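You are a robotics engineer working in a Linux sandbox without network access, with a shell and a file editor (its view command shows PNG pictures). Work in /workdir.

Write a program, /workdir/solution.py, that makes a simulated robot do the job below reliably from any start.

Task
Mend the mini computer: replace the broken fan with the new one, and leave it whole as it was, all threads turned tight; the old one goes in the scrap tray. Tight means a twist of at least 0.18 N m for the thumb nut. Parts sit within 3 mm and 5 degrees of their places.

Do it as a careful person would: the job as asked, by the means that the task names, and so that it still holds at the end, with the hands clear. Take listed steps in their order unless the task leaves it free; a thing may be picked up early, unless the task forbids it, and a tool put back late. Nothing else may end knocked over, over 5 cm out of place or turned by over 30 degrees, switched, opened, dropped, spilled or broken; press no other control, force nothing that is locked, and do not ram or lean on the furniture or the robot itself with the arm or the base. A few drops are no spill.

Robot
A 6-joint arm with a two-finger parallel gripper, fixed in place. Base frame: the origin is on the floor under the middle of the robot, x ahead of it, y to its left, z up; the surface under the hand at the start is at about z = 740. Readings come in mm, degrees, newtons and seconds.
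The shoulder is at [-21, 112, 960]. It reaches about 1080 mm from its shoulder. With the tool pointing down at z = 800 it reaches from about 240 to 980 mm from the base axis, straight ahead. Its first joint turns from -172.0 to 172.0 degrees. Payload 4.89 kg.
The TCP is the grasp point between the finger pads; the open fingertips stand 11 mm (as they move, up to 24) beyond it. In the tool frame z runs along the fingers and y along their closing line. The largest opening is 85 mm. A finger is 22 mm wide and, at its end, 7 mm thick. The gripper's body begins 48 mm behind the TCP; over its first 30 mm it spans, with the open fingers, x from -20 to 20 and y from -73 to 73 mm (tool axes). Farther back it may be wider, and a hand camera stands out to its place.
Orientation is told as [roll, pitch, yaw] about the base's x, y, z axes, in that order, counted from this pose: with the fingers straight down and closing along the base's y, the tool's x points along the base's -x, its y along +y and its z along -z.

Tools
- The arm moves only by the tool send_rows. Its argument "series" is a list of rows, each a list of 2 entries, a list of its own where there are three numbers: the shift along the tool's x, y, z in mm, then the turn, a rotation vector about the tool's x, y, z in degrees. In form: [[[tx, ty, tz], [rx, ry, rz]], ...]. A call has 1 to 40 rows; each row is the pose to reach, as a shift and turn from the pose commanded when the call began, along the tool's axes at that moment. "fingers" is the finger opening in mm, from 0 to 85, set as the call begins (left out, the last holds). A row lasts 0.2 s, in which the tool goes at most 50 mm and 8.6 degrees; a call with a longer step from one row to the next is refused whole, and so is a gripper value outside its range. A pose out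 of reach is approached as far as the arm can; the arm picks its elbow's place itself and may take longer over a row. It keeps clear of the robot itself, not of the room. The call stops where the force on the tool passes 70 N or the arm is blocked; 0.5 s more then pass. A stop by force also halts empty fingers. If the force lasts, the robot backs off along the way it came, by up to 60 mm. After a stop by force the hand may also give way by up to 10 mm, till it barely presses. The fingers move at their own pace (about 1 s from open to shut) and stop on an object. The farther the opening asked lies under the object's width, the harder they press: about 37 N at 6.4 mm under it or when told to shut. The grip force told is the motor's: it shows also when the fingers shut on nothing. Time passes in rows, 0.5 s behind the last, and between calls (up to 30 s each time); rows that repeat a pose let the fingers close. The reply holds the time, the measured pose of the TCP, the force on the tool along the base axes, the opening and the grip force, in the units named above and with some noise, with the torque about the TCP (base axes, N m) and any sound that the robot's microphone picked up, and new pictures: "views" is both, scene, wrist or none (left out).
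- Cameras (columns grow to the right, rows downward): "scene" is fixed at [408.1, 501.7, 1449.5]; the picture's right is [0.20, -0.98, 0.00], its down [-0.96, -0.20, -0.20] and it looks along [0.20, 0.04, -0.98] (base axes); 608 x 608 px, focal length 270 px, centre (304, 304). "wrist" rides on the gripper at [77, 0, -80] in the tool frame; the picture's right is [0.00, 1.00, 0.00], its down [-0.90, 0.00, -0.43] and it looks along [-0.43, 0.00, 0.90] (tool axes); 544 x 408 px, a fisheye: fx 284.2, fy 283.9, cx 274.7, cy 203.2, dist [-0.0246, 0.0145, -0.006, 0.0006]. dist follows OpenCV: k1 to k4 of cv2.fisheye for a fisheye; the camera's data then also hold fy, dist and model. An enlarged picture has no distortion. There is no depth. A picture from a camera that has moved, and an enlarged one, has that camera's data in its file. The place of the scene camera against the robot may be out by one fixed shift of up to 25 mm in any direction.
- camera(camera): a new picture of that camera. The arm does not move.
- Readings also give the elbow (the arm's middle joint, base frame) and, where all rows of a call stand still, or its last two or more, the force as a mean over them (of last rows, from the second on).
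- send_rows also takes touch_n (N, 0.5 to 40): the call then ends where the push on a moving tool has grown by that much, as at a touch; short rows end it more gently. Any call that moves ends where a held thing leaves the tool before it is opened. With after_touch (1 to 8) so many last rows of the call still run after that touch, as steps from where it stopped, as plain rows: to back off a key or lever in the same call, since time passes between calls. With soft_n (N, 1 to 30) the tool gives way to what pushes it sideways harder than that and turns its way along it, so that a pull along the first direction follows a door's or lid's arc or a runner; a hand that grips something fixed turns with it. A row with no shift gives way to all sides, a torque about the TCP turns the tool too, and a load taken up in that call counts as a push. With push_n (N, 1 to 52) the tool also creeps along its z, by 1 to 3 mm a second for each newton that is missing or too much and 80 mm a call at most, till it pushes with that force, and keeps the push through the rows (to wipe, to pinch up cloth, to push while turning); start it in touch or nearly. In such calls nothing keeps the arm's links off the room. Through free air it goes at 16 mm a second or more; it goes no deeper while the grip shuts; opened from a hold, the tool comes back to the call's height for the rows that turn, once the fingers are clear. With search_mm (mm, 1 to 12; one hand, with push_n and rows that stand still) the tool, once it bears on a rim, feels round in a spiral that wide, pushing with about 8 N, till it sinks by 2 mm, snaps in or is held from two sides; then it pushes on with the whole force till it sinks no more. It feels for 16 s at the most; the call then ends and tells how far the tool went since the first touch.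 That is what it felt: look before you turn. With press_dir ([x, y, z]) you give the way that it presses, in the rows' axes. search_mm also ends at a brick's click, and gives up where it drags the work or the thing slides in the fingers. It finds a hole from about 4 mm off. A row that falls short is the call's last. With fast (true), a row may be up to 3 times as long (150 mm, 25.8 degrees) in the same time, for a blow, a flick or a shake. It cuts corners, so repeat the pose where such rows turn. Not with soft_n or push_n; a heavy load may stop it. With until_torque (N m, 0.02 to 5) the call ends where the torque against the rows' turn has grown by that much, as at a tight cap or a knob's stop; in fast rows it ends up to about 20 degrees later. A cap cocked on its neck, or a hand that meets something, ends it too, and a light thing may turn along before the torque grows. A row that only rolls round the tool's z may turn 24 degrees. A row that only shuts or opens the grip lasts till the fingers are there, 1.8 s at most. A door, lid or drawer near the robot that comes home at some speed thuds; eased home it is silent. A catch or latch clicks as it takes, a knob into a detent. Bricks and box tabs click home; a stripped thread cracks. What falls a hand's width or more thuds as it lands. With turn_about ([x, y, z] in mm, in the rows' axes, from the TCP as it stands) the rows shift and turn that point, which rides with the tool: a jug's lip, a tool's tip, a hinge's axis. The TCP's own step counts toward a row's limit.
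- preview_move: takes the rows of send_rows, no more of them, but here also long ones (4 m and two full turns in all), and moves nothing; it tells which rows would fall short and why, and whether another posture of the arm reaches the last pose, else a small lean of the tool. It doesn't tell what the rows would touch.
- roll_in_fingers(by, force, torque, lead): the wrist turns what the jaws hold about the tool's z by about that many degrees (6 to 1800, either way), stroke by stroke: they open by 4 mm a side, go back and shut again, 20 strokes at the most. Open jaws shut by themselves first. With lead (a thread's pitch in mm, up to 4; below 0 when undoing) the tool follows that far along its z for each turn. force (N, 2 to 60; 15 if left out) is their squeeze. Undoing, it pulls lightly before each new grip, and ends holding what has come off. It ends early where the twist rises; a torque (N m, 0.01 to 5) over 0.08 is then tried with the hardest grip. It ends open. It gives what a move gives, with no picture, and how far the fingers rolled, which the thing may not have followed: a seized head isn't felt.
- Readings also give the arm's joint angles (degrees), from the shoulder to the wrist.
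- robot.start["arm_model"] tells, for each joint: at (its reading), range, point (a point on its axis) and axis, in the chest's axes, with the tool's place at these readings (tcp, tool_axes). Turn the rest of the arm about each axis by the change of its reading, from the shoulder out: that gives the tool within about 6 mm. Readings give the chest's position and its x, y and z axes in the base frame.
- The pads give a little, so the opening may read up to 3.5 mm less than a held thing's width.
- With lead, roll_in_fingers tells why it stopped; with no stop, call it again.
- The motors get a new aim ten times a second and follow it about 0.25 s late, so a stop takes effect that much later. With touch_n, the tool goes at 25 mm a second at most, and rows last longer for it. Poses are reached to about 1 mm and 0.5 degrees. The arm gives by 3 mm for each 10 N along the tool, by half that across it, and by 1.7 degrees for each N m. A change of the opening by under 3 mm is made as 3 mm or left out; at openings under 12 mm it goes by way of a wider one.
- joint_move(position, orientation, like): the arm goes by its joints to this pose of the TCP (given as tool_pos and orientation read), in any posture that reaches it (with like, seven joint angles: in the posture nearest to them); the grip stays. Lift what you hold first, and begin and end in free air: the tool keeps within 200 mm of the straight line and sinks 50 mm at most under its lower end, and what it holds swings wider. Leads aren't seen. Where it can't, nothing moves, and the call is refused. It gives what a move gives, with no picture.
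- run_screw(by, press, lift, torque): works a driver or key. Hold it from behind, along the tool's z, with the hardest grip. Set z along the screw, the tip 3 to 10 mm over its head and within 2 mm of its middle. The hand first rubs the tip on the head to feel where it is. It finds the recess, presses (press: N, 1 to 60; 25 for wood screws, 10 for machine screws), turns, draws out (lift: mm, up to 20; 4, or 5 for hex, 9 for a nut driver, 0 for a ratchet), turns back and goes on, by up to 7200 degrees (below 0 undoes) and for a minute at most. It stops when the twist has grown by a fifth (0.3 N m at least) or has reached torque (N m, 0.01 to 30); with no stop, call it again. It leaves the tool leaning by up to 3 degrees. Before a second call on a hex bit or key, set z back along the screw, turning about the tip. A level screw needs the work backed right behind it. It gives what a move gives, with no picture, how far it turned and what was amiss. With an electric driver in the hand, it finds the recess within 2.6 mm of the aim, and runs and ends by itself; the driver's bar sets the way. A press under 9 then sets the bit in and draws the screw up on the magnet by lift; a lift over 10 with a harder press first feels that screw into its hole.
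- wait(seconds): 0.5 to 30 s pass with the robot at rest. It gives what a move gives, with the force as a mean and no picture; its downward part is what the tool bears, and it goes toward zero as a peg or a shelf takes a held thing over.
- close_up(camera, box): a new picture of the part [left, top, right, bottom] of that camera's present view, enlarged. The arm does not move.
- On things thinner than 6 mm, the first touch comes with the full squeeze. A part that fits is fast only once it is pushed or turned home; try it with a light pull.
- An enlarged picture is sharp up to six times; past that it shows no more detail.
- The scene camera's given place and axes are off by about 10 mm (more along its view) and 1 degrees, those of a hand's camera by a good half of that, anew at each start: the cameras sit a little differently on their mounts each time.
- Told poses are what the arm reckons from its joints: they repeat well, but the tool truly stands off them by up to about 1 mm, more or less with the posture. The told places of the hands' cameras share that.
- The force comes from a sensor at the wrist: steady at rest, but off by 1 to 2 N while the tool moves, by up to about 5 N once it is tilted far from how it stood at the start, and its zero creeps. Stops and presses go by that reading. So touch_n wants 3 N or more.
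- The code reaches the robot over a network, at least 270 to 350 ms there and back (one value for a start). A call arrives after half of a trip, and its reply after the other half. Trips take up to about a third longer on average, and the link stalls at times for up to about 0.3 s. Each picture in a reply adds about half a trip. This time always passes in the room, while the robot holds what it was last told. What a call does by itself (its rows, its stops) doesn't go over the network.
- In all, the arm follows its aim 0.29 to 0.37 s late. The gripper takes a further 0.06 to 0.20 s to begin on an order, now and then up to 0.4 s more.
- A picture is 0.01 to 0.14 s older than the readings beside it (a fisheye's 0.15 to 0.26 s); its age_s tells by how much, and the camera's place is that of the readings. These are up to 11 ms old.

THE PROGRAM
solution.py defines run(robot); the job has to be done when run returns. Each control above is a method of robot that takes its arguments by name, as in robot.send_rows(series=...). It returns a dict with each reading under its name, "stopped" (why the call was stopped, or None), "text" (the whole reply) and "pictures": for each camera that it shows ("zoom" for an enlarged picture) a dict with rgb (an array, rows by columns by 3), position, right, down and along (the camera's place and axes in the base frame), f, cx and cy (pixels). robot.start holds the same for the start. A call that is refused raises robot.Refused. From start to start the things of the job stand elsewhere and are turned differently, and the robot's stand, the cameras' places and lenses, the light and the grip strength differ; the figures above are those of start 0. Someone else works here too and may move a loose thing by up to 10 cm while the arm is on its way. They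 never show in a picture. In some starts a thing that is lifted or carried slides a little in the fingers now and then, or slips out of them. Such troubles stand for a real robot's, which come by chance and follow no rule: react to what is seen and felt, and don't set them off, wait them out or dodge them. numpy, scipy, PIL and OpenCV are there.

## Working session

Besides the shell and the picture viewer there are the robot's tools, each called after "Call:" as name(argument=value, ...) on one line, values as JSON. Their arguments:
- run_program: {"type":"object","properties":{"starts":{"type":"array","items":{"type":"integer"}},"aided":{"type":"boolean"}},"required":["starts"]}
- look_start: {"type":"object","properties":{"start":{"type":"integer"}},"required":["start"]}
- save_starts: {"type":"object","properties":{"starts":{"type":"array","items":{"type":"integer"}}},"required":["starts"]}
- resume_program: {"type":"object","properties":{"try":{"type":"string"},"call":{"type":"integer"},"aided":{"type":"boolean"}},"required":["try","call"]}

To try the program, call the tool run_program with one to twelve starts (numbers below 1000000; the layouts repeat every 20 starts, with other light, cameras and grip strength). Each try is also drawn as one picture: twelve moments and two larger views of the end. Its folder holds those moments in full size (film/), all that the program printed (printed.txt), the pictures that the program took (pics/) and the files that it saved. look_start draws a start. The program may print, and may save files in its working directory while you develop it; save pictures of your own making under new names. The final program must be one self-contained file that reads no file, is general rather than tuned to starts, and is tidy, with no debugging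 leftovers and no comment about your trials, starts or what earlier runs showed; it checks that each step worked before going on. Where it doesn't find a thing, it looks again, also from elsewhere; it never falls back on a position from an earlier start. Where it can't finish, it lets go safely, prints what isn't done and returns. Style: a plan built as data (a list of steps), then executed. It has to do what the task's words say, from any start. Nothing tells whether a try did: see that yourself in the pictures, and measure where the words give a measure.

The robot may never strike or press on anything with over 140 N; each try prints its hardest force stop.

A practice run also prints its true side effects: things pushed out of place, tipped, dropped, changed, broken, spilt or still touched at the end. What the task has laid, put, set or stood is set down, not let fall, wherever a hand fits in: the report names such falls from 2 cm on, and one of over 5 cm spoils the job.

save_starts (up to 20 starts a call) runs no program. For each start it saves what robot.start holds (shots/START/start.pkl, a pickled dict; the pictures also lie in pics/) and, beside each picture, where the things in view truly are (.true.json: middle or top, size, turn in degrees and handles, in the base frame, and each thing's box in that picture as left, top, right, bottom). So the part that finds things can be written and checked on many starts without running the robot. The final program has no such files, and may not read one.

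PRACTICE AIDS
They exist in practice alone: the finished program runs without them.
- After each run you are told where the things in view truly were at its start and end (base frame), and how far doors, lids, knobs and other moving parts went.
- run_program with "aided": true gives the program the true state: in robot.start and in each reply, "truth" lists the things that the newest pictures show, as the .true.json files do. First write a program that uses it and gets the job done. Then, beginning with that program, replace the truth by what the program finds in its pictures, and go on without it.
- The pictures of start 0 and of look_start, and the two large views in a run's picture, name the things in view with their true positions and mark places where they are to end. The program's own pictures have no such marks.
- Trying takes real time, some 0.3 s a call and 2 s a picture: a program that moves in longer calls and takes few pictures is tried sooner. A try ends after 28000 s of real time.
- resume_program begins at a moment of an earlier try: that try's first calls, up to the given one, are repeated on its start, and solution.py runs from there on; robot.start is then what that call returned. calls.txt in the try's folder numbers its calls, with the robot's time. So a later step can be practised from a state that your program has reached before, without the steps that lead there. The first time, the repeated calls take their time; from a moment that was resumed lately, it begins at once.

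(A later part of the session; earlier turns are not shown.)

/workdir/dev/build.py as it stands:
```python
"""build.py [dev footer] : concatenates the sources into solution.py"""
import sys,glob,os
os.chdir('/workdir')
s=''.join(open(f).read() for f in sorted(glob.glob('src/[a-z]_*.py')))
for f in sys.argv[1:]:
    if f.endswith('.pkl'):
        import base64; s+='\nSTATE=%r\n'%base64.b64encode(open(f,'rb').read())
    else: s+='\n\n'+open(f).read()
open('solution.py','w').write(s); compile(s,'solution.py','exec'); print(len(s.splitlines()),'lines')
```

Call:
run_program(starts=[0,1,2,3,4,5,6,7,12,13,14,16], aided=true)

```text
start 0: the program ran to its end; ended at 1384 s after 548 calls; force stops 0; side effects: none; picture: runs/027_start0/film.png
truly, at the start (base frame, mm): new fan middle [576.0, 429.0, 747.0], turned 66.0 degrees; drive caddy middle [638.0, 250.0, 783.0], turned -90.0 degrees; red brace middle [638.0, 250.0, 792.0], turned -90.0 degrees; blue air duct middle [661.0, 250.0, 767.0], turned -90.0 degrees; thumb nut middle [638.0, 318.0, 803.0], turned -90.0 degrees; thumb nut middle [638.0, 182.0, 803.0], turned -90.0 degrees; scrap tray top [708.0, 480.0, 744.0], turned -90.0 degrees; open computer case middle [638.0, 250.0, 772.0], turned -90.0 degrees; scrap tray middle [708.0, 480.0, 755.0], turned -90.0 degrees
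truly, at the end (base frame, mm): drive caddy middle [638.0, 250.0, 783.0], turned -90.0 degrees; red brace middle [638.0, 250.0, 792.0], turned -90.0 degrees; blue air duct middle [660.0, 250.0, 767.0], turned -90.0 degrees; thumb nut middle [637.0, 318.0, 803.0], turned 133.0 degrees; thumb nut middle [638.0, 182.0, 803.0], turned 100.0 degrees; broken fan middle [709.0, 480.0, 751.0], turned -90.0 degrees; scrap tray top [708.0, 480.0, 744.0], turned -90.0 degrees; open computer case middle [637.0, 250.0, 772.0], turned -90.0 degrees; scrap tray middle [708.0, 480.0, 755.0], turned -90.0 degrees
drop right thumb nut 28 36 call 65
drop left thumb nut 24 119 call 106
  call 110 Trying to take off the left thumb nut: the left thumb nut has slipped out of the fingers.
drop brace 7 113 call 152
  call 156 Trying to take off the brace: the brace has slipped out of the fingers.
drop drive caddy 23 102 call 191
  call 195 Trying to take off the drive caddy: the drive caddy has slipped out of the fingers.
drop broken fan 81 119 call 250
  call 254 Trying to put the broken fan in the scrap tray: the broken fan has slipped out of the fingers.
drop air duct 18 104 call 311
drop drive caddy 44 103 call 341
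  call 345 Trying to fit the drive caddy: the drive caddy has slipped out of the fingers.
drop brace 24 114 call 382
  call 386 Trying to fit the brace: the brace has slipped out of the fingers.
The right thumb nut is tightened to 0.34 N m.
The left thumb nut is tightened to 0.32 N m.
The computer is mended.

start 1: the program ran to its end; ended at 1339 s after 557 calls; force stops 0; side effects: none; picture: runs/027_start1/film.png
truly, at the start (base frame, mm): new fan middle [576.0, 396.0, 747.0], turned -157.0 degrees; drive caddy middle [738.0, 250.0, 783.0], turned -90.0 degrees; red brace middle [738.0, 250.0, 792.0], turned -90.0 degrees; blue air duct middle [761.0, 250.0, 767.0], turned -90.0 degrees; thumb nut middle [738.0, 318.0, 803.0], turned -90.0 degrees; thumb nut middle [738.0, 182.0, 803.0], turned -90.0 degrees; scrap tray top [808.0, 480.0, 744.0], turned -90.0 degrees; open computer case middle [738.0, 250.0, 772.0], turned -90.0 degrees
truly, at the end (base frame, mm): drive caddy middle [737.0, 251.0, 783.0], turned -90.0 degrees; red brace middle [737.0, 250.0, 792.0], turned -90.0 degrees; blue air duct middle [760.0, 250.0, 767.0], turned -90.0 degrees; thumb nut middle [737.0, 318.0, 803.0], turned 156.0 degrees; thumb nut middle [737.0, 182.0, 803.0], turned 97.0 degrees; broken fan middle [807.0, 481.0, 751.0], turned -90.0 degrees; scrap tray top [808.0, 480.0, 744.0], turned -90.0 degrees; open computer case middle [737.0, 250.0, 772.0], turned -90.0 degrees; scrap tray middle [808.0, 480.0, 755.0], turned -90.0 degrees
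drop left thumb nut 15 118 call 99
  call 103 Trying to take off the left thumb nut: the left thumb nut has slipped out of the fingers.
drop brace 21 113 call 146
  call 150 Trying to take off the brace: the brace has slipped out of the fingers.
drop drive caddy 7 139 call 186
  call 190 Trying to take off the drive caddy: the drive caddy has slipped out of the fingers.
drop air duct 35 60 call 226
  call 230 Trying to take off the air duct: the air duct has slipped out of the fingers.
  call 301 Trying to fit the air duct: the fingers have not closed on the air duct.
  call 306 Trying to fit the air duct: the air duct was not where it had been.
drop air duct 37 76 call 316
  call 320 Trying to fit the air duct: the air duct has slipped out of the fingers.
drop drive caddy 14 139 call 358
  call 362 Trying to fit the drive caddy: the drive caddy has slipped out of the fingers.
The right thumb nut is tightened to 0.30 N m.
The left thumb nut is tightened to 0.33 N m.
The computer is mended.

start 2: the program ran to its end; ended at 1171 s after 474 calls; force stops 0; side effects: none; picture: runs/027_start2/film.png
truly, at the start (base frame, mm): new fan middle [732.0, 200.0, 747.0], turned -163.0 degrees; drive caddy middle [688.0, 350.0, 783.0], turned -90.0 degrees; red brace middle [688.0, 350.0, 792.0], turned -90.0 degrees; blue air duct middle [711.0, 350.0, 767.0], turned -90.0 degrees; thumb nut middle [688.0, 418.0, 803.0], turned -90.0 degrees; thumb nut middle [688.0, 282.0, 803.0], turned -90.0 degrees; scrap tray top [530.0, 556.0, 744.0], turned 34.0 degrees; new display panel middle [678.0, -105.0, 765.0], turned 0.0 degrees
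truly, at the end (base frame, mm): drive caddy middle [688.0, 350.0, 783.0], turned -90.0 degrees; red brace middle [688.0, 351.0, 792.0], turned -90.0 degrees; blue air duct middle [711.0, 351.0, 767.0], turned -90.0 degrees; thumb nut middle [688.0, 419.0, 803.0], turned -172.0 degrees; thumb nut middle [688.0, 283.0, 803.0], turned -174.0 degrees; broken fan middle [529.0, 562.0, 751.0], turned -85.0 degrees; scrap tray top [530.0, 556.0, 744.0], turned 34.0 degrees; open computer case middle [688.0, 351.0, 772.0], turned -90.0 degrees; scrap tray middle [530.0, 556.0, 755.0], turned 34.0 degrees; mini computer leaflet middle [909.0, 294.0, 873.0], turned -88.0 degrees
drop left thumb nut 49 118 call 105
  call 188 Trying to put the broken fan in the scrap tray: the broken fan has slipped out of the fingers.
  call 201 Trying to fit the new fan: the fingers have not closed on the new fan.
  call 206 Trying to fit the new fan: the new fan was not where it had been.
drop new fan 33 97 call 216
  call 220 Trying to fit the new fan: the new fan has slipped out of the fingers.
drop air duct 21 61 call 258
The right thumb nut is tightened to 0.31 N m.
The left thumb nut is tightened to 0.31 N m.
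The computer is mended.

start 3: the program ran to its end; ended at 1146 s after 460 calls; force stops 0; side effects: none; picture: runs/027_start3/film.png
truly, at the start (base frame, mm): new fan middle [650.0, 489.0, 747.0], turned 70.0 degrees; drive caddy middle [738.0, 300.0, 783.0], turned -90.0 degrees; red brace middle [738.0, 300.0, 792.0], turned -90.0 degrees; blue air duct middle [761.0, 300.0, 767.0], turned -90.0 degrees; thumb nut middle [738.0, 368.0, 803.0], turned -90.0 degrees; thumb nut middle [738.0, 232.0, 803.0], turned -90.0 degrees; scrap tray top [808.0, 530.0, 744.0], turned -90.0 degrees
truly, at the end (base frame, mm): drive caddy middle [738.0, 301.0, 783.0], turned -90.0 degrees; red brace middle [738.0, 301.0, 792.0], turned -90.0 degrees; blue air duct middle [760.0, 301.0, 767.0], turned -90.0 degrees; thumb nut middle [738.0, 369.0, 803.0], turned 171.0 degrees; thumb nut middle [737.0, 233.0, 803.0], turned -170.0 degrees; broken fan middle [810.0, 531.0, 751.0], turned -90.0 degrees; scrap tray top [808.0, 530.0, 744.0], turned -90.0 degrees; open computer case middle [738.0, 301.0, 772.0], turned -90.0 degrees; scrap tray middle [808.0, 530.0, 755.0], turned -90.0 degrees
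drop brace 30 113 call 115
  call 119 Trying to take off the brace: the brace has slipped out of the fingers.
drop drive caddy 25 102 call 154
  call 158 Trying to take off the drive caddy: the drive caddy has slipped out of the fingers.
The right thumb nut is tightened to 0.34 N m.
The left thumb nut is tightened to 0.31 N m.
The computer is mended.

start 4: the program ran to its end; ended at 1096 s after 453 calls; force stops 0; side effects: none; picture: runs/027_start4/film.png
truly, at the start (base frame, mm): new fan middle [647.0, 373.0, 747.0], turned 57.0 degrees; drive caddy middle [738.0, 200.0, 783.0], turned -90.0 degrees; red brace middle [738.0, 200.0, 792.0], turned -90.0 degrees; blue air duct middle [761.0, 200.0, 767.0], turned -90.0 degrees; thumb nut middle [738.0, 268.0, 803.0], turned -90.0 degrees; thumb nut middle [738.0, 132.0, 803.0], turned -90.0 degrees; scrap tray top [808.0, 430.0, 744.0], turned -90.0 degrees
truly, at the end (base frame, mm): drive caddy middle [738.0, 202.0, 783.0], turned -90.0 degrees; red brace middle [738.0, 202.0, 792.0], turned -90.0 degrees; blue air duct middle [760.0, 201.0, 767.0], turned -90.0 degrees; thumb nut middle [738.0, 269.0, 803.0], turned 95.0 degrees; thumb nut middle [737.0, 133.0, 803.0], turned -145.0 degrees; broken fan middle [809.0, 429.0, 751.0], turned -90.0 degrees; scrap tray top [808.0, 430.0, 744.0], turned -90.0 degrees; open computer case middle [738.0, 201.0, 772.0], turned -90.0 degrees; scrap tray middle [808.0, 430.0, 755.0], turned -90.0 degrees
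drop air duct 14 60 call 221
  call 274 Trying to fit the brace: the brace has slipped out of the fingers.
The right thumb nut is tightened to 0.30 N m.
The left thumb nut is tightened to 0.34 N m.
The computer is mended.

start 5: the program ran to its end; ended at 1567 s after 664 calls; force stops 0; side effects: none; picture: runs/027_start5/film.png
truly, at the start (base frame, mm): new fan middle [686.0, 452.0, 747.0], turned -114.0 degrees; drive caddy middle [738.0, 300.0, 783.0], turned -90.0 degrees; red brace middle [738.0, 300.0, 792.0], turned -90.0 degrees; blue air duct middle [761.0, 300.0, 767.0], turned -90.0 degrees; thumb nut middle [738.0, 368.0, 803.0], turned -90.0 degrees; thumb nut middle [738.0, 232.0, 803.0], turned -90.0 degrees; scrap tray top [808.0, 530.0, 744.0], turned -90.0 degrees
truly, at the end (base frame, mm): drive caddy middle [737.0, 300.0, 783.0], turned -90.0 degrees; red brace middle [738.0, 302.0, 792.0], turned -90.0 degrees; blue air duct middle [760.0, 301.0, 767.0], turned -90.0 degrees; thumb nut middle [737.0, 369.0, 803.0], turned -169.0 degrees; thumb nut middle [738.0, 233.0, 803.0], turned -83.0 degrees; broken fan middle [809.0, 532.0, 751.0], turned -90.0 degrees; scrap tray top [808.0, 530.0, 744.0], turned -90.0 degrees; open computer case middle [737.0, 301.0, 772.0], turned -90.0 degrees; scrap tray middle [808.0, 530.0, 755.0], turned -90.0 degrees
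drop right thumb nut 3 35 call 64
  call 68 Trying to take off the right thumb nut: the right thumb nut has slipped out of the fingers.
  call 86 Trying to take off the right thumb nut: the right thumb nut had no room for the fingers round it.
  call 104 Trying to take off the right thumb nut: the right thumb nut had no room for the fingers round it.
  call 122 Trying to take off the right thumb nut: the right thumb nut had no room for the fingers round it.
  call 140 Trying to take off the right thumb nut: the right thumb nut had no room for the fingers round it.
  call 158 Trying to take off the right thumb nut: the right thumb nut had no room for the fingers round it.
  call 176 Trying to take off the right thumb nut: the right thumb nut had no room for the fingers round it.
  call 200 Trying to take off the right thumb nut: the right thumb nut had to be tipped over.
drop brace 23 113 call 278
  call 282 Trying to take off the brace: the brace has slipped out of the fingers.
drop drive caddy 3 103 call 317
  call 321 Trying to take off the drive caddy: the drive caddy has slipped out of the fingers.
  call 378 Trying to put the broken fan in the scrap tray: the broken fan has slipped out of the fingers.
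drop air duct 43 104 call 436
  call 460 Trying to fit the drive caddy: the arm was stopped: stopped in row 8: the force on the tool changed by as much as was asked; the commanded pose now lies on the row's line, as far along as the tool got.
  call 465 Trying to fit the drive caddy: the drive caddy was not where it had been.
The right thumb nut is tightened to 0.32 N m.
The left thumb nut is tightened to 0.30 N m.
The computer is mended.

start 6: the program ran to its end; ended at 1098 s after 453 calls; force stops 0; side effects: none; picture: runs/027_start6/film.png
truly, at the start (base frame, mm): new fan middle [536.0, 475.0, 747.0], turned 120.0 degrees; drive caddy middle [688.0, 300.0, 783.0], turned -90.0 degrees; red brace middle [688.0, 300.0, 792.0], turned -90.0 degrees; blue air duct middle [711.0, 300.0, 767.0], turned -90.0 degrees; thumb nut middle [688.0, 368.0, 803.0], turned -90.0 degrees; thumb nut middle [688.0, 232.0, 803.0], turned -90.0 degrees; scrap tray top [658.0, 555.0, 744.0], turned -99.0 degrees; open computer case middle [688.0, 300.0, 772.0], turned -90.0 degrees; mini computer leaflet middle [902.0, 183.0, 873.0], turned -89.0 degrees
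truly, at the end (base frame, mm): drive caddy middle [688.0, 300.0, 783.0], turned -90.0 degrees; red brace middle [688.0, 301.0, 792.0], turned -90.0 degrees; blue air duct middle [710.0, 300.0, 767.0], turned -90.0 degrees; thumb nut middle [688.0, 368.0, 803.0], turned 158.0 degrees; thumb nut middle [687.0, 232.0, 803.0], turned -156.0 degrees; broken fan middle [644.0, 550.0, 751.0], turned -98.0 degrees; scrap tray top [658.0, 555.0, 744.0], turned -99.0 degrees; open computer case middle [688.0, 300.0, 772.0], turned -90.0 degrees; scrap tray middle [658.0, 555.0, 755.0], turned -99.0 degrees
drop drive caddy 23 102 call 135
  call 139 Trying to take off the drive caddy: the drive caddy has slipped out of the fingers.
drop broken fan 92 105 call 194
  call 200 Trying to put the broken fan in the scrap tray: the broken fan sat askew in the fingers.
drop new fan 3 72 call 215
  call 219 Trying to fit the new fan: the new fan has slipped out of the fingers.
The right thumb nut is tightened to 0.32 N m.
The left thumb nut is tightened to 0.30 N m.
The computer is mended.

start 7: the program ran to its end; ended at 1217 s after 514 calls; force stops 0; side effects: none; picture: runs/027_start7/film.png
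truly, at the start (base frame, mm): new fan middle [547.0, 501.0, 747.0], turned 105.0 degrees; drive caddy middle [638.0, 250.0, 783.0], turned -90.0 degrees; red brace middle [638.0, 250.0, 792.0], turned -90.0 degrees; blue air duct middle [661.0, 250.0, 767.0], turned -90.0 degrees; thumb nut middle [638.0, 318.0, 803.0], turned -90.0 degrees; thumb nut middle [638.0, 182.0, 803.0], turned -90.0 degrees; scrap tray top [708.0, 480.0, 744.0], turned -90.0 degrees; new display panel middle [628.0, -205.0, 765.0], turned 0.0 degrees
truly, at the end (base frame, mm): drive caddy middle [637.0, 250.0, 783.0], turned -90.0 degrees; red brace middle [636.0, 251.0, 792.0], turned -90.0 degrees; blue air duct middle [660.0, 250.0, 767.0], turned -90.0 degrees; thumb nut middle [637.0, 318.0, 803.0], turned 169.0 degrees; thumb nut middle [637.0, 182.0, 803.0], turned 76.0 degrees; broken fan middle [707.0, 480.0, 751.0], turned -90.0 degrees; scrap tray top [708.0, 480.0, 744.0], turned -90.0 degrees; open computer case middle [637.0, 250.0, 772.0], turned -90.0 degrees; scrap tray middle [708.0, 480.0, 755.0], turned -90.0 degrees
drop drive caddy 7 104 call 139
  call 143 Trying to take off the drive caddy: the drive caddy has slipped out of the fingers.
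drop air duct 34 62 call 178
  call 182 Trying to take off the air duct: the air duct has slipped out of the fingers.
drop new fan 74 93 call 235
  call 239 Trying to fit the new fan: the new fan has slipped out of the fingers.
drop brace 101 113 call 323
  call 327 Trying to fit the brace: the brace has slipped out of the fingers.
The right thumb nut is tightened to 0.37 N m.
The left thumb nut is tightened to 0.34 N m.
The computer is mended.

start 12: the program ran to its end; ended at 1320 s after 551 calls; force stops 0; side effects: none; picture: runs/027_start12/film.png
truly, at the start (base frame, mm): new fan middle [556.0, 574.0, 747.0], turned -108.0 degrees; drive caddy middle [638.0, 350.0, 783.0], turned -90.0 degrees; red brace middle [638.0, 350.0, 792.0], turned -90.0 degrees; blue air duct middle [661.0, 350.0, 767.0], turned -90.0 degrees; thumb nut middle [638.0, 418.0, 803.0], turned -90.0 degrees; thumb nut middle [638.0, 282.0, 803.0], turned -90.0 degrees; scrap tray top [680.0, 525.0, 744.0], turned 167.0 degrees
truly, at the end (base frame, mm): drive caddy middle [636.0, 350.0, 783.0], turned -90.0 degrees; red brace middle [636.0, 350.0, 792.0], turned -90.0 degrees; blue air duct middle [660.0, 350.0, 767.0], turned -90.0 degrees; thumb nut middle [637.0, 418.0, 803.0], turned 169.0 degrees; thumb nut middle [637.0, 282.0, 803.0], turned -176.0 degrees; broken fan middle [679.0, 525.0, 751.0], turned -13.0 degrees; scrap tray top [680.0, 525.0, 744.0], turned 167.0 degrees; open computer case middle [637.0, 350.0, 772.0], turned -90.0 degrees; scrap tray middle [680.0, 525.0, 755.0], turned 167.0 degrees
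drop left thumb nut 34 118 call 95
  call 99 Trying to take off the left thumb nut: the left thumb nut has slipped out of the fingers.
drop brace 42 120 call 142
  call 146 Trying to take off the brace: the brace has slipped out of the fingers.
drop new fan 9 97 call 238
  call 242 Trying to fit the new fan: the new fan has slipped out of the fingers.
drop air duct 8 80 call 282
  call 286 Trying to fit the air duct: the air duct has slipped out of the fingers.
  call 327 Trying to fit the drive caddy: the drive caddy has slipped out of the fingers.
drop right thumb nut 9 30 call 389
  call 393 Trying to screw on the right thumb nut: the right thumb nut has slipped out of the fingers.
The right thumb nut is tightened to 0.34 N m.
The left thumb nut is tightened to 0.32 N m.
The computer is mended.

start 13: the program ran to its end; ended at 1199 s after 486 calls; force stops 0; side effects: none; picture: runs/027_start13/film.png
truly, at the start (base frame, mm): new fan middle [635.0, 635.0, 747.0], turned -84.0 degrees; drive caddy middle [638.0, 250.0, 783.0], turned -90.0 degrees; red brace middle [638.0, 250.0, 792.0], turned -90.0 degrees; blue air duct middle [661.0, 250.0, 767.0], turned -90.0 degrees; thumb nut middle [638.0, 318.0, 803.0], turned -90.0 degrees; thumb nut middle [638.0, 182.0, 803.0], turned -90.0 degrees; scrap tray top [671.0, 411.0, 744.0], turned -172.0 degrees
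truly, at the end (base frame, mm): drive caddy middle [638.0, 251.0, 783.0], turned -90.0 degrees; red brace middle [638.0, 251.0, 792.0], turned -90.0 degrees; blue air duct middle [661.0, 251.0, 767.0], turned -90.0 degrees; thumb nut middle [638.0, 319.0, 803.0], turned -169.0 degrees; thumb nut middle [638.0, 183.0, 803.0], turned 99.0 degrees; broken fan middle [671.0, 411.0, 751.0], turned 8.0 degrees; scrap tray top [671.0, 411.0, 744.0], turned -172.0 degrees; open computer case middle [638.0, 251.0, 772.0], turned -90.0 degrees; scrap tray middle [671.0, 411.0, 755.0], turned -172.0 degrees
drop drive caddy 13 102 call 144
  call 148 Trying to take off the drive caddy: the drive caddy has slipped out of the fingers.
drop air duct 34 104 call 244
  call 248 Trying to fit the air duct: the air duct has slipped out of the fingers.
drop drive caddy 37 102 call 287
  call 291 Trying to fit the drive caddy: the drive caddy has slipped out of the fingers.
The right thumb nut is tightened to 0.32 N m.
The left thumb nut is tightened to 0.31 N m.
The computer is mended.

start 14: the program ran to its end; ended at 1350 s after 544 calls; force stops 0; side effects: none; picture: runs/027_start14/film.png
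truly, at the start (base frame, mm): new fan middle [522.0, 544.0, 747.0], turned -133.0 degrees; drive caddy middle [638.0, 350.0, 783.0], turned -90.0 degrees; red brace middle [638.0, 350.0, 792.0], turned -90.0 degrees; blue air duct middle [661.0, 350.0, 767.0], turned -90.0 degrees; thumb nut middle [638.0, 418.0, 803.0], turned -90.0 degrees; thumb nut middle [638.0, 282.0, 803.0], turned -90.0 degrees; scrap tray top [671.0, 528.0, 744.0], turned -170.0 degrees
truly, at the end (base frame, mm): drive caddy middle [637.0, 351.0, 783.0], turned -90.0 degrees; red brace middle [637.0, 351.0, 792.0], turned -90.0 degrees; blue air duct middle [660.0, 350.0, 767.0], turned -90.0 degrees; thumb nut middle [637.0, 418.0, 803.0], turned -169.0 degrees; thumb nut middle [637.0, 282.0, 803.0], turned -169.0 degrees; broken fan middle [670.0, 528.0, 751.0], turned 10.0 degrees; scrap tray top [671.0, 528.0, 744.0], turned -170.0 degrees; open computer case middle [637.0, 350.0, 772.0], turned -90.0 degrees; scrap tray middle [671.0, 528.0, 755.0], turned -170.0 degrees
drop brace 3 113 call 117
  call 121 Trying to take off the brace: the brace has slipped out of the fingers.
drop drive caddy 39 103 call 257
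  call 261 Trying to fit the drive caddy: the drive caddy has slipped out of the fingers.
  call 279 Trying to fit the drive caddy: the drive caddy has slipped out of the fingers.
  call 301 Trying to fit the drive caddy: the drive caddy has slipped out of the fingers.
drop brace 7 113 call 345
  call 349 Trying to fit the brace: the brace has slipped out of the fingers.
  call 368 Trying to fit the brace: the brace has slipped out of the fingers.
The right thumb nut is tightened to 0.32 N m.
The left thumb nut is tightened to 0.31 N m.
The computer is mended.

start 16: the program ran to its end; ended at 1422 s after 585 calls; force stops 0; side effects: none; picture: runs/027_start16/film.png
truly, at the start (base frame, mm): new fan middle [625.0, 544.0, 747.0], turned 162.0 degrees; drive caddy middle [738.0, 250.0, 783.0], turned -90.0 degrees; red brace middle [738.0, 250.0, 792.0], turned -90.0 degrees; blue air duct middle [761.0, 250.0, 767.0], turned -90.0 degrees; thumb nut middle [738.0, 318.0, 803.0], turned -90.0 degrees; thumb nut middle [738.0, 182.0, 803.0], turned -90.0 degrees; scrap tray top [774.0, 431.0, 744.0], turned 77.0 degrees
truly, at the end (base frame, mm): drive caddy middle [736.0, 249.0, 783.0], turned -89.0 degrees; red brace middle [736.0, 250.0, 792.0], turned -89.0 degrees; blue air duct middle [759.0, 250.0, 767.0], turned -89.0 degrees; thumb nut middle [735.0, 318.0, 803.0], turned -172.0 degrees; thumb nut middle [737.0, 182.0, 803.0], turned -136.0 degrees; broken fan middle [773.0, 431.0, 751.0], turned -103.0 degrees; scrap tray top [774.0, 431.0, 744.0], turned 77.0 degrees; open computer case middle [736.0, 250.0, 772.0], turned -89.0 degrees; scrap tray middle [774.0, 431.0, 755.0], turned 77.0 degrees
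drop right thumb nut 7 35 call 64
  call 68 Trying to take off the right thumb nut: the right thumb nut has slipped out of the fingers.
  call 94 Trying to take off the right thumb nut: the right thumb nut had to be tipped over.
  call 117 Trying to take off the right thumb nut: the right thumb nut had to be tipped over.
  call 215 Trying to take off the drive caddy: the drive caddy has slipped out of the fingers.
drop air duct 57 74 call 251
drop new fan 42 106 call 293
  call 297 Trying to fit the new fan: the new fan has slipped out of the fingers.
drop brace 28 115 call 379
  call 383 Trying to fit the brace: the brace has slipped out of the fingers.
drop right thumb nut 0 37 call 422
  call 426 Trying to screw on the right thumb nut: the right thumb nut has slipped out of the fingers.
The right thumb nut is tightened to 0.30 N m.
The left thumb nut is tightened to 0.30 N m.
The computer is mended.
```

```bash
cd /workdir && ls && cp -r src src_v3 2>/dev/null; python3 dev/build.py && wc solution.py && awk 'length>120' solution.py | head; sed -n 1,420p solution.py
```

```text
dev
m1.png
m2.png
pics
runs
shots
solution.py
src
src_v1
src_v2
start0
tools_mont.py
1434 lines
 1434  8509 70623 solution.py
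"""Replace the broken fan of the mini computer and leave the computer whole.

The parts are found by fitting models of their edges to pictures from the wrist camera, which is
first calibrated on the computer itself.  Lengths are in mm, angles in degrees, forces in N.
A pose is a 4 x 4 matrix.  The frame of a thing has its origin in the middle of its underside.
The frame of the hand has its origin at the TCP, z up the fingers and y along their closing line.
"""
import itertools
import math

import cv2
import numpy as np
from numpy.lib.stride_tricks import sliding_window_view
from numpy.linalg import inv, norm
from scipy.spatial.transform import Rotation

BENCH_Z = 740.0         # rough height of the bench; the true one is felt
PITCH = 1.0             # of the studs' thread
STUD_Y, STUD_TOP = 68.0, 64.4
TRAVEL = 116.0          # height of the TCP over the bench at which the hand clears everything
GAP, MARGIN = 8.0, 6.0  # kept under and beside a thing that is carried
REACH, WRIST = 895.0, 240.0     # of the upright hand from the first axis; from the TCP to the wrist
SNUG, TIGHT = 0.1, 0.3     # N m, at which a nut has met the brace, and to which it is tightened
LEAN = 38.0             # of the hand, at the most, to take a nut that has tumbled and to tip it back
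ATTEMPTS = 10
TOOL_AXES = np.diag([-1.0, 1.0, -1.0])      # the tool's axes in the frame of the hand


class Trouble(Exception):
    """An attempt has failed; the step may be tried again."""


class Stuck(Exception):
    """The job cannot go on."""


# ---------------------------------------------------------------------------------------- poses

def pose(x=0.0, y=0.0, z=0.0, roll=0.0, pitch=0.0, yaw=0.0):
    matrix = np.eye(4)
    matrix[:3, :3] = Rotation.from_euler("xyz", [roll, pitch, yaw], degrees=True).as_matrix()
    matrix[:3, 3] = x, y, z
    return matrix


def numbers(matrix):
    """x, y, z, roll, pitch and yaw of a pose."""
    return np.r_[matrix[:3, 3], Rotation.from_matrix(matrix[:3, :3]).as_euler("xyz", degrees=True)]


def apply(matrix, points):
    return points @ matrix[:3, :3].T + matrix[:3, 3]


def raised(matrix, height, axis=(0, 0, 1)):
    return pose(*height * np.array(axis)) @ matrix


def levelled(matrix, z):
    return pose(*matrix[:2, 3], z, yaw=yaw_of(matrix))


def yaw_of(matrix):
    return math.degrees(math.atan2(matrix[1, 0], matrix[0, 0]))


def tilt_of(matrix):
    return math.degrees(math.acos(np.clip(matrix[2, 2], -1, 1)))


def wrap(angle, period=360.0):
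    return (angle + period / 2) % period - period / 2


# --------------------------------------------------------------------------------------- shapes

def box(x0, x1, y0, y1):
    (x0, x1), (y0, y1) = sorted((x0, x1)), sorted((y0, y1))
    return np.array([(x0, y0), (x1, y0), (x1, y1), (x0, y1)], float)


def oblong(length, width):
    return box(-length / 2, length / 2, -width / 2, width / 2)


def bevelled(length, width, bevel):
    x, y = length / 2, width / 2
    half = np.array([(x - bevel, -y), (x, bevel - y), (x, y - bevel), (x - bevel, y)])
    return np.r_[half, -half]


def disc(radius, x=0.0, y=0.0, sides=24):
    """A regular polygon whose flats lie at that radius."""
    angle = (np.arange(sides) + 0.5) * 2 * np.pi / sides
    return np.c_[np.cos(angle), np.sin(angle)] * radius / math.cos(math.pi / sides) + (x, y)


class Solid:
    """An upright convex prism, kept as its bounding planes."""

    def __init__(self, outline, low, high):
        side = np.roll(outline, -1, 0) - outline
        outward = np.c_[side[:, 1], -side[:, 0]] / norm(side, axis=1)[:, None]
        self.normals = np.r_[np.c_[outward, np.zeros(len(side))], [(0, 0, 1), (0, 0, -1)]]
        self.offsets = np.r_[(outward * outline).sum(1), high, -low]
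        self.corners = np.array([(x, y, z) for x, y in outline for z in (low, high)])
        self.outline, self.low, self.high = outline, low, high

    def distance(self, points):
        return (points @ self.normals.T - self.offsets).max(-1)

    def covers(self, points, margin):
        """Which points lie over or under the prism, grown by a margin."""
        return (points @ self.normals[:-2].T - self.offsets[:-2]).max(-1) < margin

    def sole(self):
        """Points spread over the rectangle round its underside."""
        x, y = (np.linspace(low, high, math.ceil((high - low) / MARGIN) + 1)
                for low, high in zip(self.outline.min(0), self.outline.max(0)))
        return np.array(list(itertools.product(x, y, [self.low])))

    def hides(self, eye, points, grow):
        """Whether the prism, grown by so much, lies between the eye and each point."""
        room = self.offsets + grow - self.normals @ eye
        rate = (points - eye) @ self.normals.T
        meet = room / np.where(np.abs(rate) < 1e-9, 1e-9, rate)
        enter = np.where(rate <= -1e-9, meet, 0).max(1)
        leave = np.where(rate > -1e-9, meet, 1).min(1)
        return enter < np.minimum(leave, 1)


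def distance(points, bodies):
    """How far each point is from the nearest of the (solids, pose, grow) bodies."""
    return np.min([solid.distance(apply(inv(place), points)) for solids, place, _ in bodies for solid in solids], 0)


class Shape:
    """What a thing looks like: its edges and how sharp they are, its body, its symmetry and its colour."""

    def __init__(self, lines, solids, symmetry=360, tint=None, spots=(), spacing=4.0, blur=0.25):
        points, tangents = [], []
        for outline, z in lines:
            for start, end in zip(outline, np.roll(outline, -1, 0)):
                count = max(1, round(norm(end - start) / spacing))
                for share in (np.arange(count) + 0.5) / count:
                    points.append((*(start + share * (end - start)), z))
                    tangents.append((*(end - start) / norm(end - start), 0))
        self.points, self.tangents = np.array(points), np.array(tangents)
        self.lines, self.prisms, self.solids = lines, solids, [Solid(*solid) for solid in solids]
        self.upper = np.flatnonzero(self.seen_from(np.array([0, 0, 1e4])) & (self.points[:, 2] > 0))
        self.corners = np.concatenate([solid.corners for solid in self.solids])
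        self.height = self.corners[:, 2].max()
        self.radius = norm(self.corners[:, :2], axis=1).max()
        self.symmetry, self.tint, self.spots, self.blur = symmetry, tint, np.array(spots, float), blur

    def seen_from(self, eye):
        """Which points of its edges it does not hide itself."""
        return ~np.any([solid.hides(eye, self.points, -0.25) for solid in self.solids], 0)


def is_red(r, g, b):
    return (r > 1.5 * g) & (r > 1.3 * b)


def is_blue(r, g, b):
    return (b > 1.5 * r) & (b > 1.15 * g)


def is_orange(r, g, b):
    return (r > 1.25 * g) & (r > 1.7 * b)


def is_yellow(r, g, b):
    return (g > 1.6 * b) & (r > 0.95 * g) & (r < 1.7 * g)


def is_grey(r, g, b):
    return np.maximum.reduce([r, g, b]) < 1.7 * np.minimum.reduce([r, g, b])


def block(outline, height):
    """The edges of a prism that stands on z = 0."""
    return [(outline, height), (outline, 0)]


def walls(length, width, thickness, height):
    x, y = length / 2, width / 2
    return [(outline, 0, height) for s in (-1, 1) for outline in
            (box(-x, x, s * y, s * (y - thickness)), box(s * x, s * (x - thickness), -y, y))]


def fan_shape(tint):
    frame = oblong(49.8, 49.8)
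    return Shape(block(frame, 15) + [(disc(23.5, sides=36), 15), (disc(10.3), 14.3)], [(frame, 0, 15)],
                 90, tint, [(x, y, 14.3) for x, y in disc(5, sides=6)], spacing=3, blur=0.35)


SIDES = (-1, 1)
RIM = np.array([0, 0, 9.0])     # the middle of a nut's rim
NUT = Shape([(disc(12.56, sides=12), z) for z in (4, 14)] + [(disc(3.25), z) for z in (0, 14)] + [(disc(7), 0)],
            [(disc(12.56, sides=12), 4, 14), (disc(7), 0, 4)], 30, spacing=2)
BRACE = Shape(block(oblong(160, 18), 8) + [(disc(3.63, s * STUD_Y), 8) for s in SIDES],
              [(oblong(160, 18), 0, 8)], 180, is_red, [(x, 0, 8) for x in range(-50, 51, 10)])
CADDY = Shape([(oblong(159.6, 55.4), 3.4), (oblong(76.8, 53.1), 11.8)]
              + [(box(-33, 33, s * 11.5, s * 24.5), 11.8) for s in SIDES]
              + [(disc(3.7, s * STUD_Y), 12) for s in SIDES],
              [(oblong(159.6, 55.4), 0, 3.4), (oblong(76.8, 53.1), 0, 11.8)]
              + [(disc(7, s * STUD_Y, sides=8), 0, 12) for s in SIDES],
              180, is_grey, [(x, s * 10, 11.8) for x in (-30, 0, 30) for s in SIDES], blur=0.35)
DUCT = Shape(block(oblong(104.6, 59), 18)
             + [(box(x - 2.4, x + 2.4, -17.9, 17.9), 18) for x in (-37.85, -27.85, -17.85, -7.85)],
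             [(oblong(104.6, 59), 0, 18)], 360, is_blue,
             [(x, s * 24, 18) for x in (-40, -20, 0, 20, 40) for s in SIDES])
OLD_FAN, NEW_FAN = fan_shape(is_grey), fan_shape(is_orange)
TRAY = Shape([(bevelled(119, 99, 5), 30), (bevelled(114, 94, 4), 30)],
             walls(119, 99, 2.5, 30) + [(oblong(119, 99), 0, 4)],
             180, is_yellow, [(s * 45, y, 4) for y in (-30, 0, 30) for s in SIDES], spacing=5, blur=1)
CASE = Shape([(oblong(180, 180), 25.8), (oblong(174.3, 174.3), 25.8), (box(-32.7, 79, -32.55, 32.55), 17.7)]
             + [(box(-75.85, -50.2, s * 8.15, s * 75.8), 10.4) for s in SIDES]
             + [(box(-70.2, -56.8, s * (y - 5.7), s * (y + 5.7)), 10.9)
                for y in (18.5, 34.5, 50.5, 66.5) for s in SIDES]
             + [(disc(3, x, s * 72, sides=12), 13.8) for x in (50, 60, 70) for s in SIDES],
             walls(180, 180, 2.85, 25.8)
             + [(oblong(180, 180), 0, 7), (box(-32.7, 79, -32.55, 32.55), 0, 17.7), (box(29, 79, -26, 26), 0, 33)]
             + [(disc(5, 0, s * STUD_Y, sides=6), 0, 36.4) for s in SIDES]
             + [(disc(3, 0, s * STUD_Y, sides=6), 0, STUD_TOP) for s in SIDES])


def assembled(parts):
    """The shape of the case with these parts in their seats."""
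    def moved(outline, seat):
        return outline @ seat[:2, :2].T + seat[:2, 3]

    lines = [(moved(outline, part.seat), z + part.seat[2, 3])
             for part in parts if part.shape is not NUT for outline, z in part.shape.lines]
    solids = [(moved(outline, part.seat), low + part.seat[2, 3], high + part.seat[2, 3])
              for part in parts for outline, low, high in part.shape.prisms]
    return Shape(CASE.lines + lines, CASE.prisms + solids, 360, is_red,
                 [(0, y, 56.4) for y in range(-40, 41, 10)])


def finger_reach(opening):
    """How far the fingertips stand beyond the TCP; they swing on links as they close."""
    return math.sqrt(57.5 ** 2 - (opening / 2 - 5.5) ** 2) - 33.4


def hand_solids(opening):
    """The pads, the links behind them and the body of the gripper."""
    tip, y = -finger_reach(opening), opening / 2
    return [Solid(box(-20, 20, -73, 73), 48, 140)] + [Solid(*solid) for s in SIDES for solid in (
        (box(-11, 11, s * y, s * (y + 7.5)), tip, tip + 38),
        (box(-8, 8, s * (y + 7), s * (y + 14)), tip + 10, tip + 38),
        (box(-14, 14, s * (y + 5), s * (y + 24)), tip + 28, tip + 55),
        (box(-20, 20, s * (y + 2), s * max(y + 30, 62)), tip + 45, 50))]


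CAMERA_BODY = Solid(box(-102, -20, -25, 25), 68, 140)


class Thing:
    """A thing of the job and what is known of its whereabouts."""

    def __init__(self, name, shape, seat=None, width=0.0, grip_height=0.0, grip_range=0.0, lead_in=0.0):
        self.name, self.shape = name, shape
        self.seat = seat                    # its place, in the frame of the case
        self.width = width                  # between the faces that are gripped
        self.opening = width + 10           # of the fingers, as they come down round it or let it go
        self.grip_height = grip_height      # of the fingertips over its underside
        self.grip_range = grip_range        # how far from its middle it may be gripped
        self.lead_in = lead_in              # over its seat, where it first meets what guides it
        self.pose = None                    # in the base frame, while that is known
        self.seated = False
        self.astray = False                 # it lies somewhere near its pose, and perhaps not flat
        self.turns = 0.0                    # by which a nut stands undone

    def tumbled(self):
        """Whether it is a nut that lies on its rim or upside down."""
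        return self.shape is NUT and tilt_of(self.pose) > 45

    def approach(self):
        """The side from which the fingers come."""
        return np.array([0, 0, 1]) if self.tumbled() else self.pose[:3, 2]

    def grasps(self):
        """Lists of poses of the hand that grip it equally well, the best list first."""
        reach, tilt = finger_reach(self.width), tilt_of(self.pose)
        yaws = range(0, 360, min(180, self.shape.symmetry))
        if self.tumbled():
            for lean, shift in itertools.product((np.clip(tilt - 90, 0, LEAN), 0), (0, 9, -9)):
                hands = [self.pose @ pose(*RIM, pitch=s * (tilt - lean), yaw=yaw) @ pose(s * shift, 0, reach - 2)
                         for yaw in yaws for s in SIDES]
                yield [hand for hand in hands if tilt_of(hand) < 45 and abs(hand[2, 1]) < 0.27]
            return
        shifts = dict.fromkeys(share * self.grip_range for share in (0, 0.5, -0.5, 1, -1))
        for higher, upright, shift in itertools.product((0, 3), (0, 0.5, 1) if tilt > 10 else [0], shifts):
            hands = [self.pose @ pose(yaw=yaw) @ pose(shift, 0, self.grip_height + reach + higher) for yaw in yaws]
            yield [hand @ pose(pitch=-upright * numbers(hand)[4]) for hand in hands]


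# --------------------------------------------------------------------------------------- vision

class View:
    """A picture, and the pose of the camera that took it (x right, y down, z along)."""

    def __init__(self, picture, camera, hand=None, opening=0.0):
        self.lens, self.camera, self.hand, self.opening = picture, camera, hand, opening
        self.image = cv2.GaussianBlur(picture["rgb"].astype(np.float32), (0, 0), 0.9)

    def project(self, points, camera=None):
        return project(self.lens, self.camera if camera is None else camera, points)

    def sample(self, pixels):
        pixels = pixels.astype(np.float32)
        return cv2.remap(self.image, pixels[..., 0], pixels[..., 1], cv2.INTER_LINEAR,
                         borderMode=cv2.BORDER_REPLICATE)

    def shows(self, points, bodies=()):
        """Which points lie in the picture, clear of the hand and of the (solids, pose, grow) bodies."""
        pixels = self.project(points)
        size = np.array(self.image.shape[1::-1])
        ahead = apply(inv(self.camera), points)
        seen = ((pixels > 3) & (pixels < size - 4)).all(1) & (ahead[:, 2] > 0.53 * norm(ahead, axis=1))
        if self.hand is not None:
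            bodies = [*bodies, (hand_solids(self.opening), self.hand, 0.7)]
        for solids, place, grow in bodies:
            eye, local = apply(inv(place), self.camera[:3, 3]), apply(inv(place), points)
            for solid in solids:
                seen &= ~solid.hides(eye, local, grow)
        return seen

    def scale(self, point):
        """Pixels to the mm at a point."""
        return norm(self.project(point + self.camera[:3, 0]) - self.project(point))

    def edges(self, points, tangents, reach):
        """The nearest clear edge across each model edge: its pixel, the normal, and if there is one."""
        pixels = self.project(points)
        along = self.project(points + 0.1 * tangents) - pixels
        along /= norm(along, axis=1)[:, None] + 1e-9
        across = np.c_[-along[:, 1], along[:, 0]]
        steps = np.arange(-math.ceil(reach) - 1, math.ceil(reach) + 1.25, 0.5)
        line = pixels[:, None] + steps[None, :, None] * across[:, None]
        profile = np.mean([self.sample(line + k * along[:, None]) for k in (-2, 0, 2)], 0)
        slope = norm(profile[:, 2:] - profile[:, :-2], axis=2)
        before, middle, after, steps = slope[:, :-2], slope[:, 1:-1], slope[:, 2:], steps[2:-2]
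        merit = np.minimum(middle, 20) * np.exp(-(steps / reach) ** 2) * ((middle > before) & (middle >= after))
        best = np.arange(len(points)), merit.argmax(1)
        bend = np.minimum(before[best] - 2 * middle[best] + after[best], -1e-6)
        shift = steps[best[1]] + 0.25 * np.clip((before[best] - after[best]) / bend, -1, 1)
        return pixels + shift[:, None] * across, across, (merit[best] > 0) & (middle[best] > 3)


def project(lens, camera, points):
    local = (points - camera[:3, 3]) @ camera[:3, :3]
    if "dist" in lens:
        off_axis = np.hypot(local[..., 0], local[..., 1]) + 1e-9
        angle = np.arctan2(off_axis, local[..., 2])
        factor = angle * np.polyval([*lens["dist"][::-1], 1], angle ** 2) / off_axis
    else:
        factor = 1 / np.maximum(local[..., 2], 1e-3)
    return np.stack([lens["cx"] - 0.5 + lens["f"] * factor * local[..., 0],
                     lens["cy"] - 0.5 + lens.get("fy", lens["f"]) * factor * local[..., 1]], -1)


def camera_of(picture):
    """The pose that a picture tells for its camera."""
    camera = np.eye(4)
    axes = np.array([picture["right"], picture["down"], picture["along"]], float).T
    camera[:3, :3], camera[:3, 3] = Rotation.from_matrix(axes).as_matrix(), picture["position"]
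    return camera


def plane_grid(place, half, step, z=0.0):
    """Points of a square grid, so many steps to each side, in a plane of that frame."""
    x, y = np.meshgrid(*[np.arange(-half, half + 1) * step] * 2, indexing="ij")
    return apply(place, np.stack([x, y, np.full(x.shape, z)], -1))


def edge_field(view, grid):
    """Edge directions on a grid, as complex numbers of twice the angle and of size up to one."""
    flat = view.sample(view.project(grid))
    slope = (cv2.Sobel(flat, cv2.CV_32F, 0, 1) + 1j * cv2.Sobel(flat, cv2.CV_32F, 1, 0)) / 8
    field = (slope ** 2).sum(2)
    field = (field / (np.abs(field) + 16)).astype(np.complex64)
    return cv2.GaussianBlur(field.view(np.float32).reshape(*field.shape, 2), (0, 0), 0.9).view(np.complex64)[..., 0]


def match(view, shape, guess, radius, turn, step, count=1):
    """Slide and turn a shape in the plane of the guess; the best (score, pose) pairs."""
    upper = shape.upper[::max(1, len(shape.upper) // 150)]
    points, tangents = shape.points[upper], shape.tangents[upper]
    levels, level = np.unique(np.round(points[:, 2] / step / 2) * step * 2, return_inverse=True)
    slide, margin = math.ceil(radius / step), math.ceil(shape.radius / step) + 1
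    fields = [edge_field(view, plane_grid(guess, slide + margin, step, points[level == k, 2].mean()))
              for k in range(len(levels))]
    windows = sliding_window_view(np.array(fields), (2 * slide + 1,) * 2, axis=(1, 2))
    turn = min(turn, shape.symmetry / 2)
    yaws = np.linspace(-turn, turn, 2 * math.ceil(math.radians(turn) * shape.radius / step / 2) + 1)
    scores = []
    for yaw in yaws:
        cells = np.round(apply(pose(yaw=yaw), points)[:, :2] / step).astype(int) + margin
        along = apply(pose(yaw=yaw), tangents)
        weights = -(along[:, 0] - 1j * along[:, 1]).astype(np.complex64) ** 2 / len(points)
        scores.append(np.tensordot(weights, windows[level, cells[:, 0], cells[:, 1]], 1).real)
    score, best_yaw = np.max(scores, 0), yaws[np.argmax(scores, 0)]
    found, apart = [], math.ceil(6 / step)
    for _ in range(count):
        i, j = np.unravel_index(score.argmax(), score.shape)
        found.append((score[i, j], guess @ pose((i - slide) * step, (j - slide) * step, yaw=best_yaw[i, j])))
        score[max(0, i - apart):i + apart + 1, max(0, j - apart):j + apart + 1] = -1
    return found


def glints(views, grids, bodies):
    """The points of a stack of grids, clear of the bodies, at which something small shines most brightly."""
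    points, shine = grids.reshape(-1, 3), 0
    for view in views:
        whites = [view.sample(view.project(grid)).min(2) for grid in grids]
        spots = [cv2.GaussianBlur(white, (0, 0), 2.2) - cv2.GaussianBlur(white, (0, 0), 7) for white in whites]
        shine += np.sqrt(np.maximum(spots, 0)).ravel() * view.shows(points, bodies)
```

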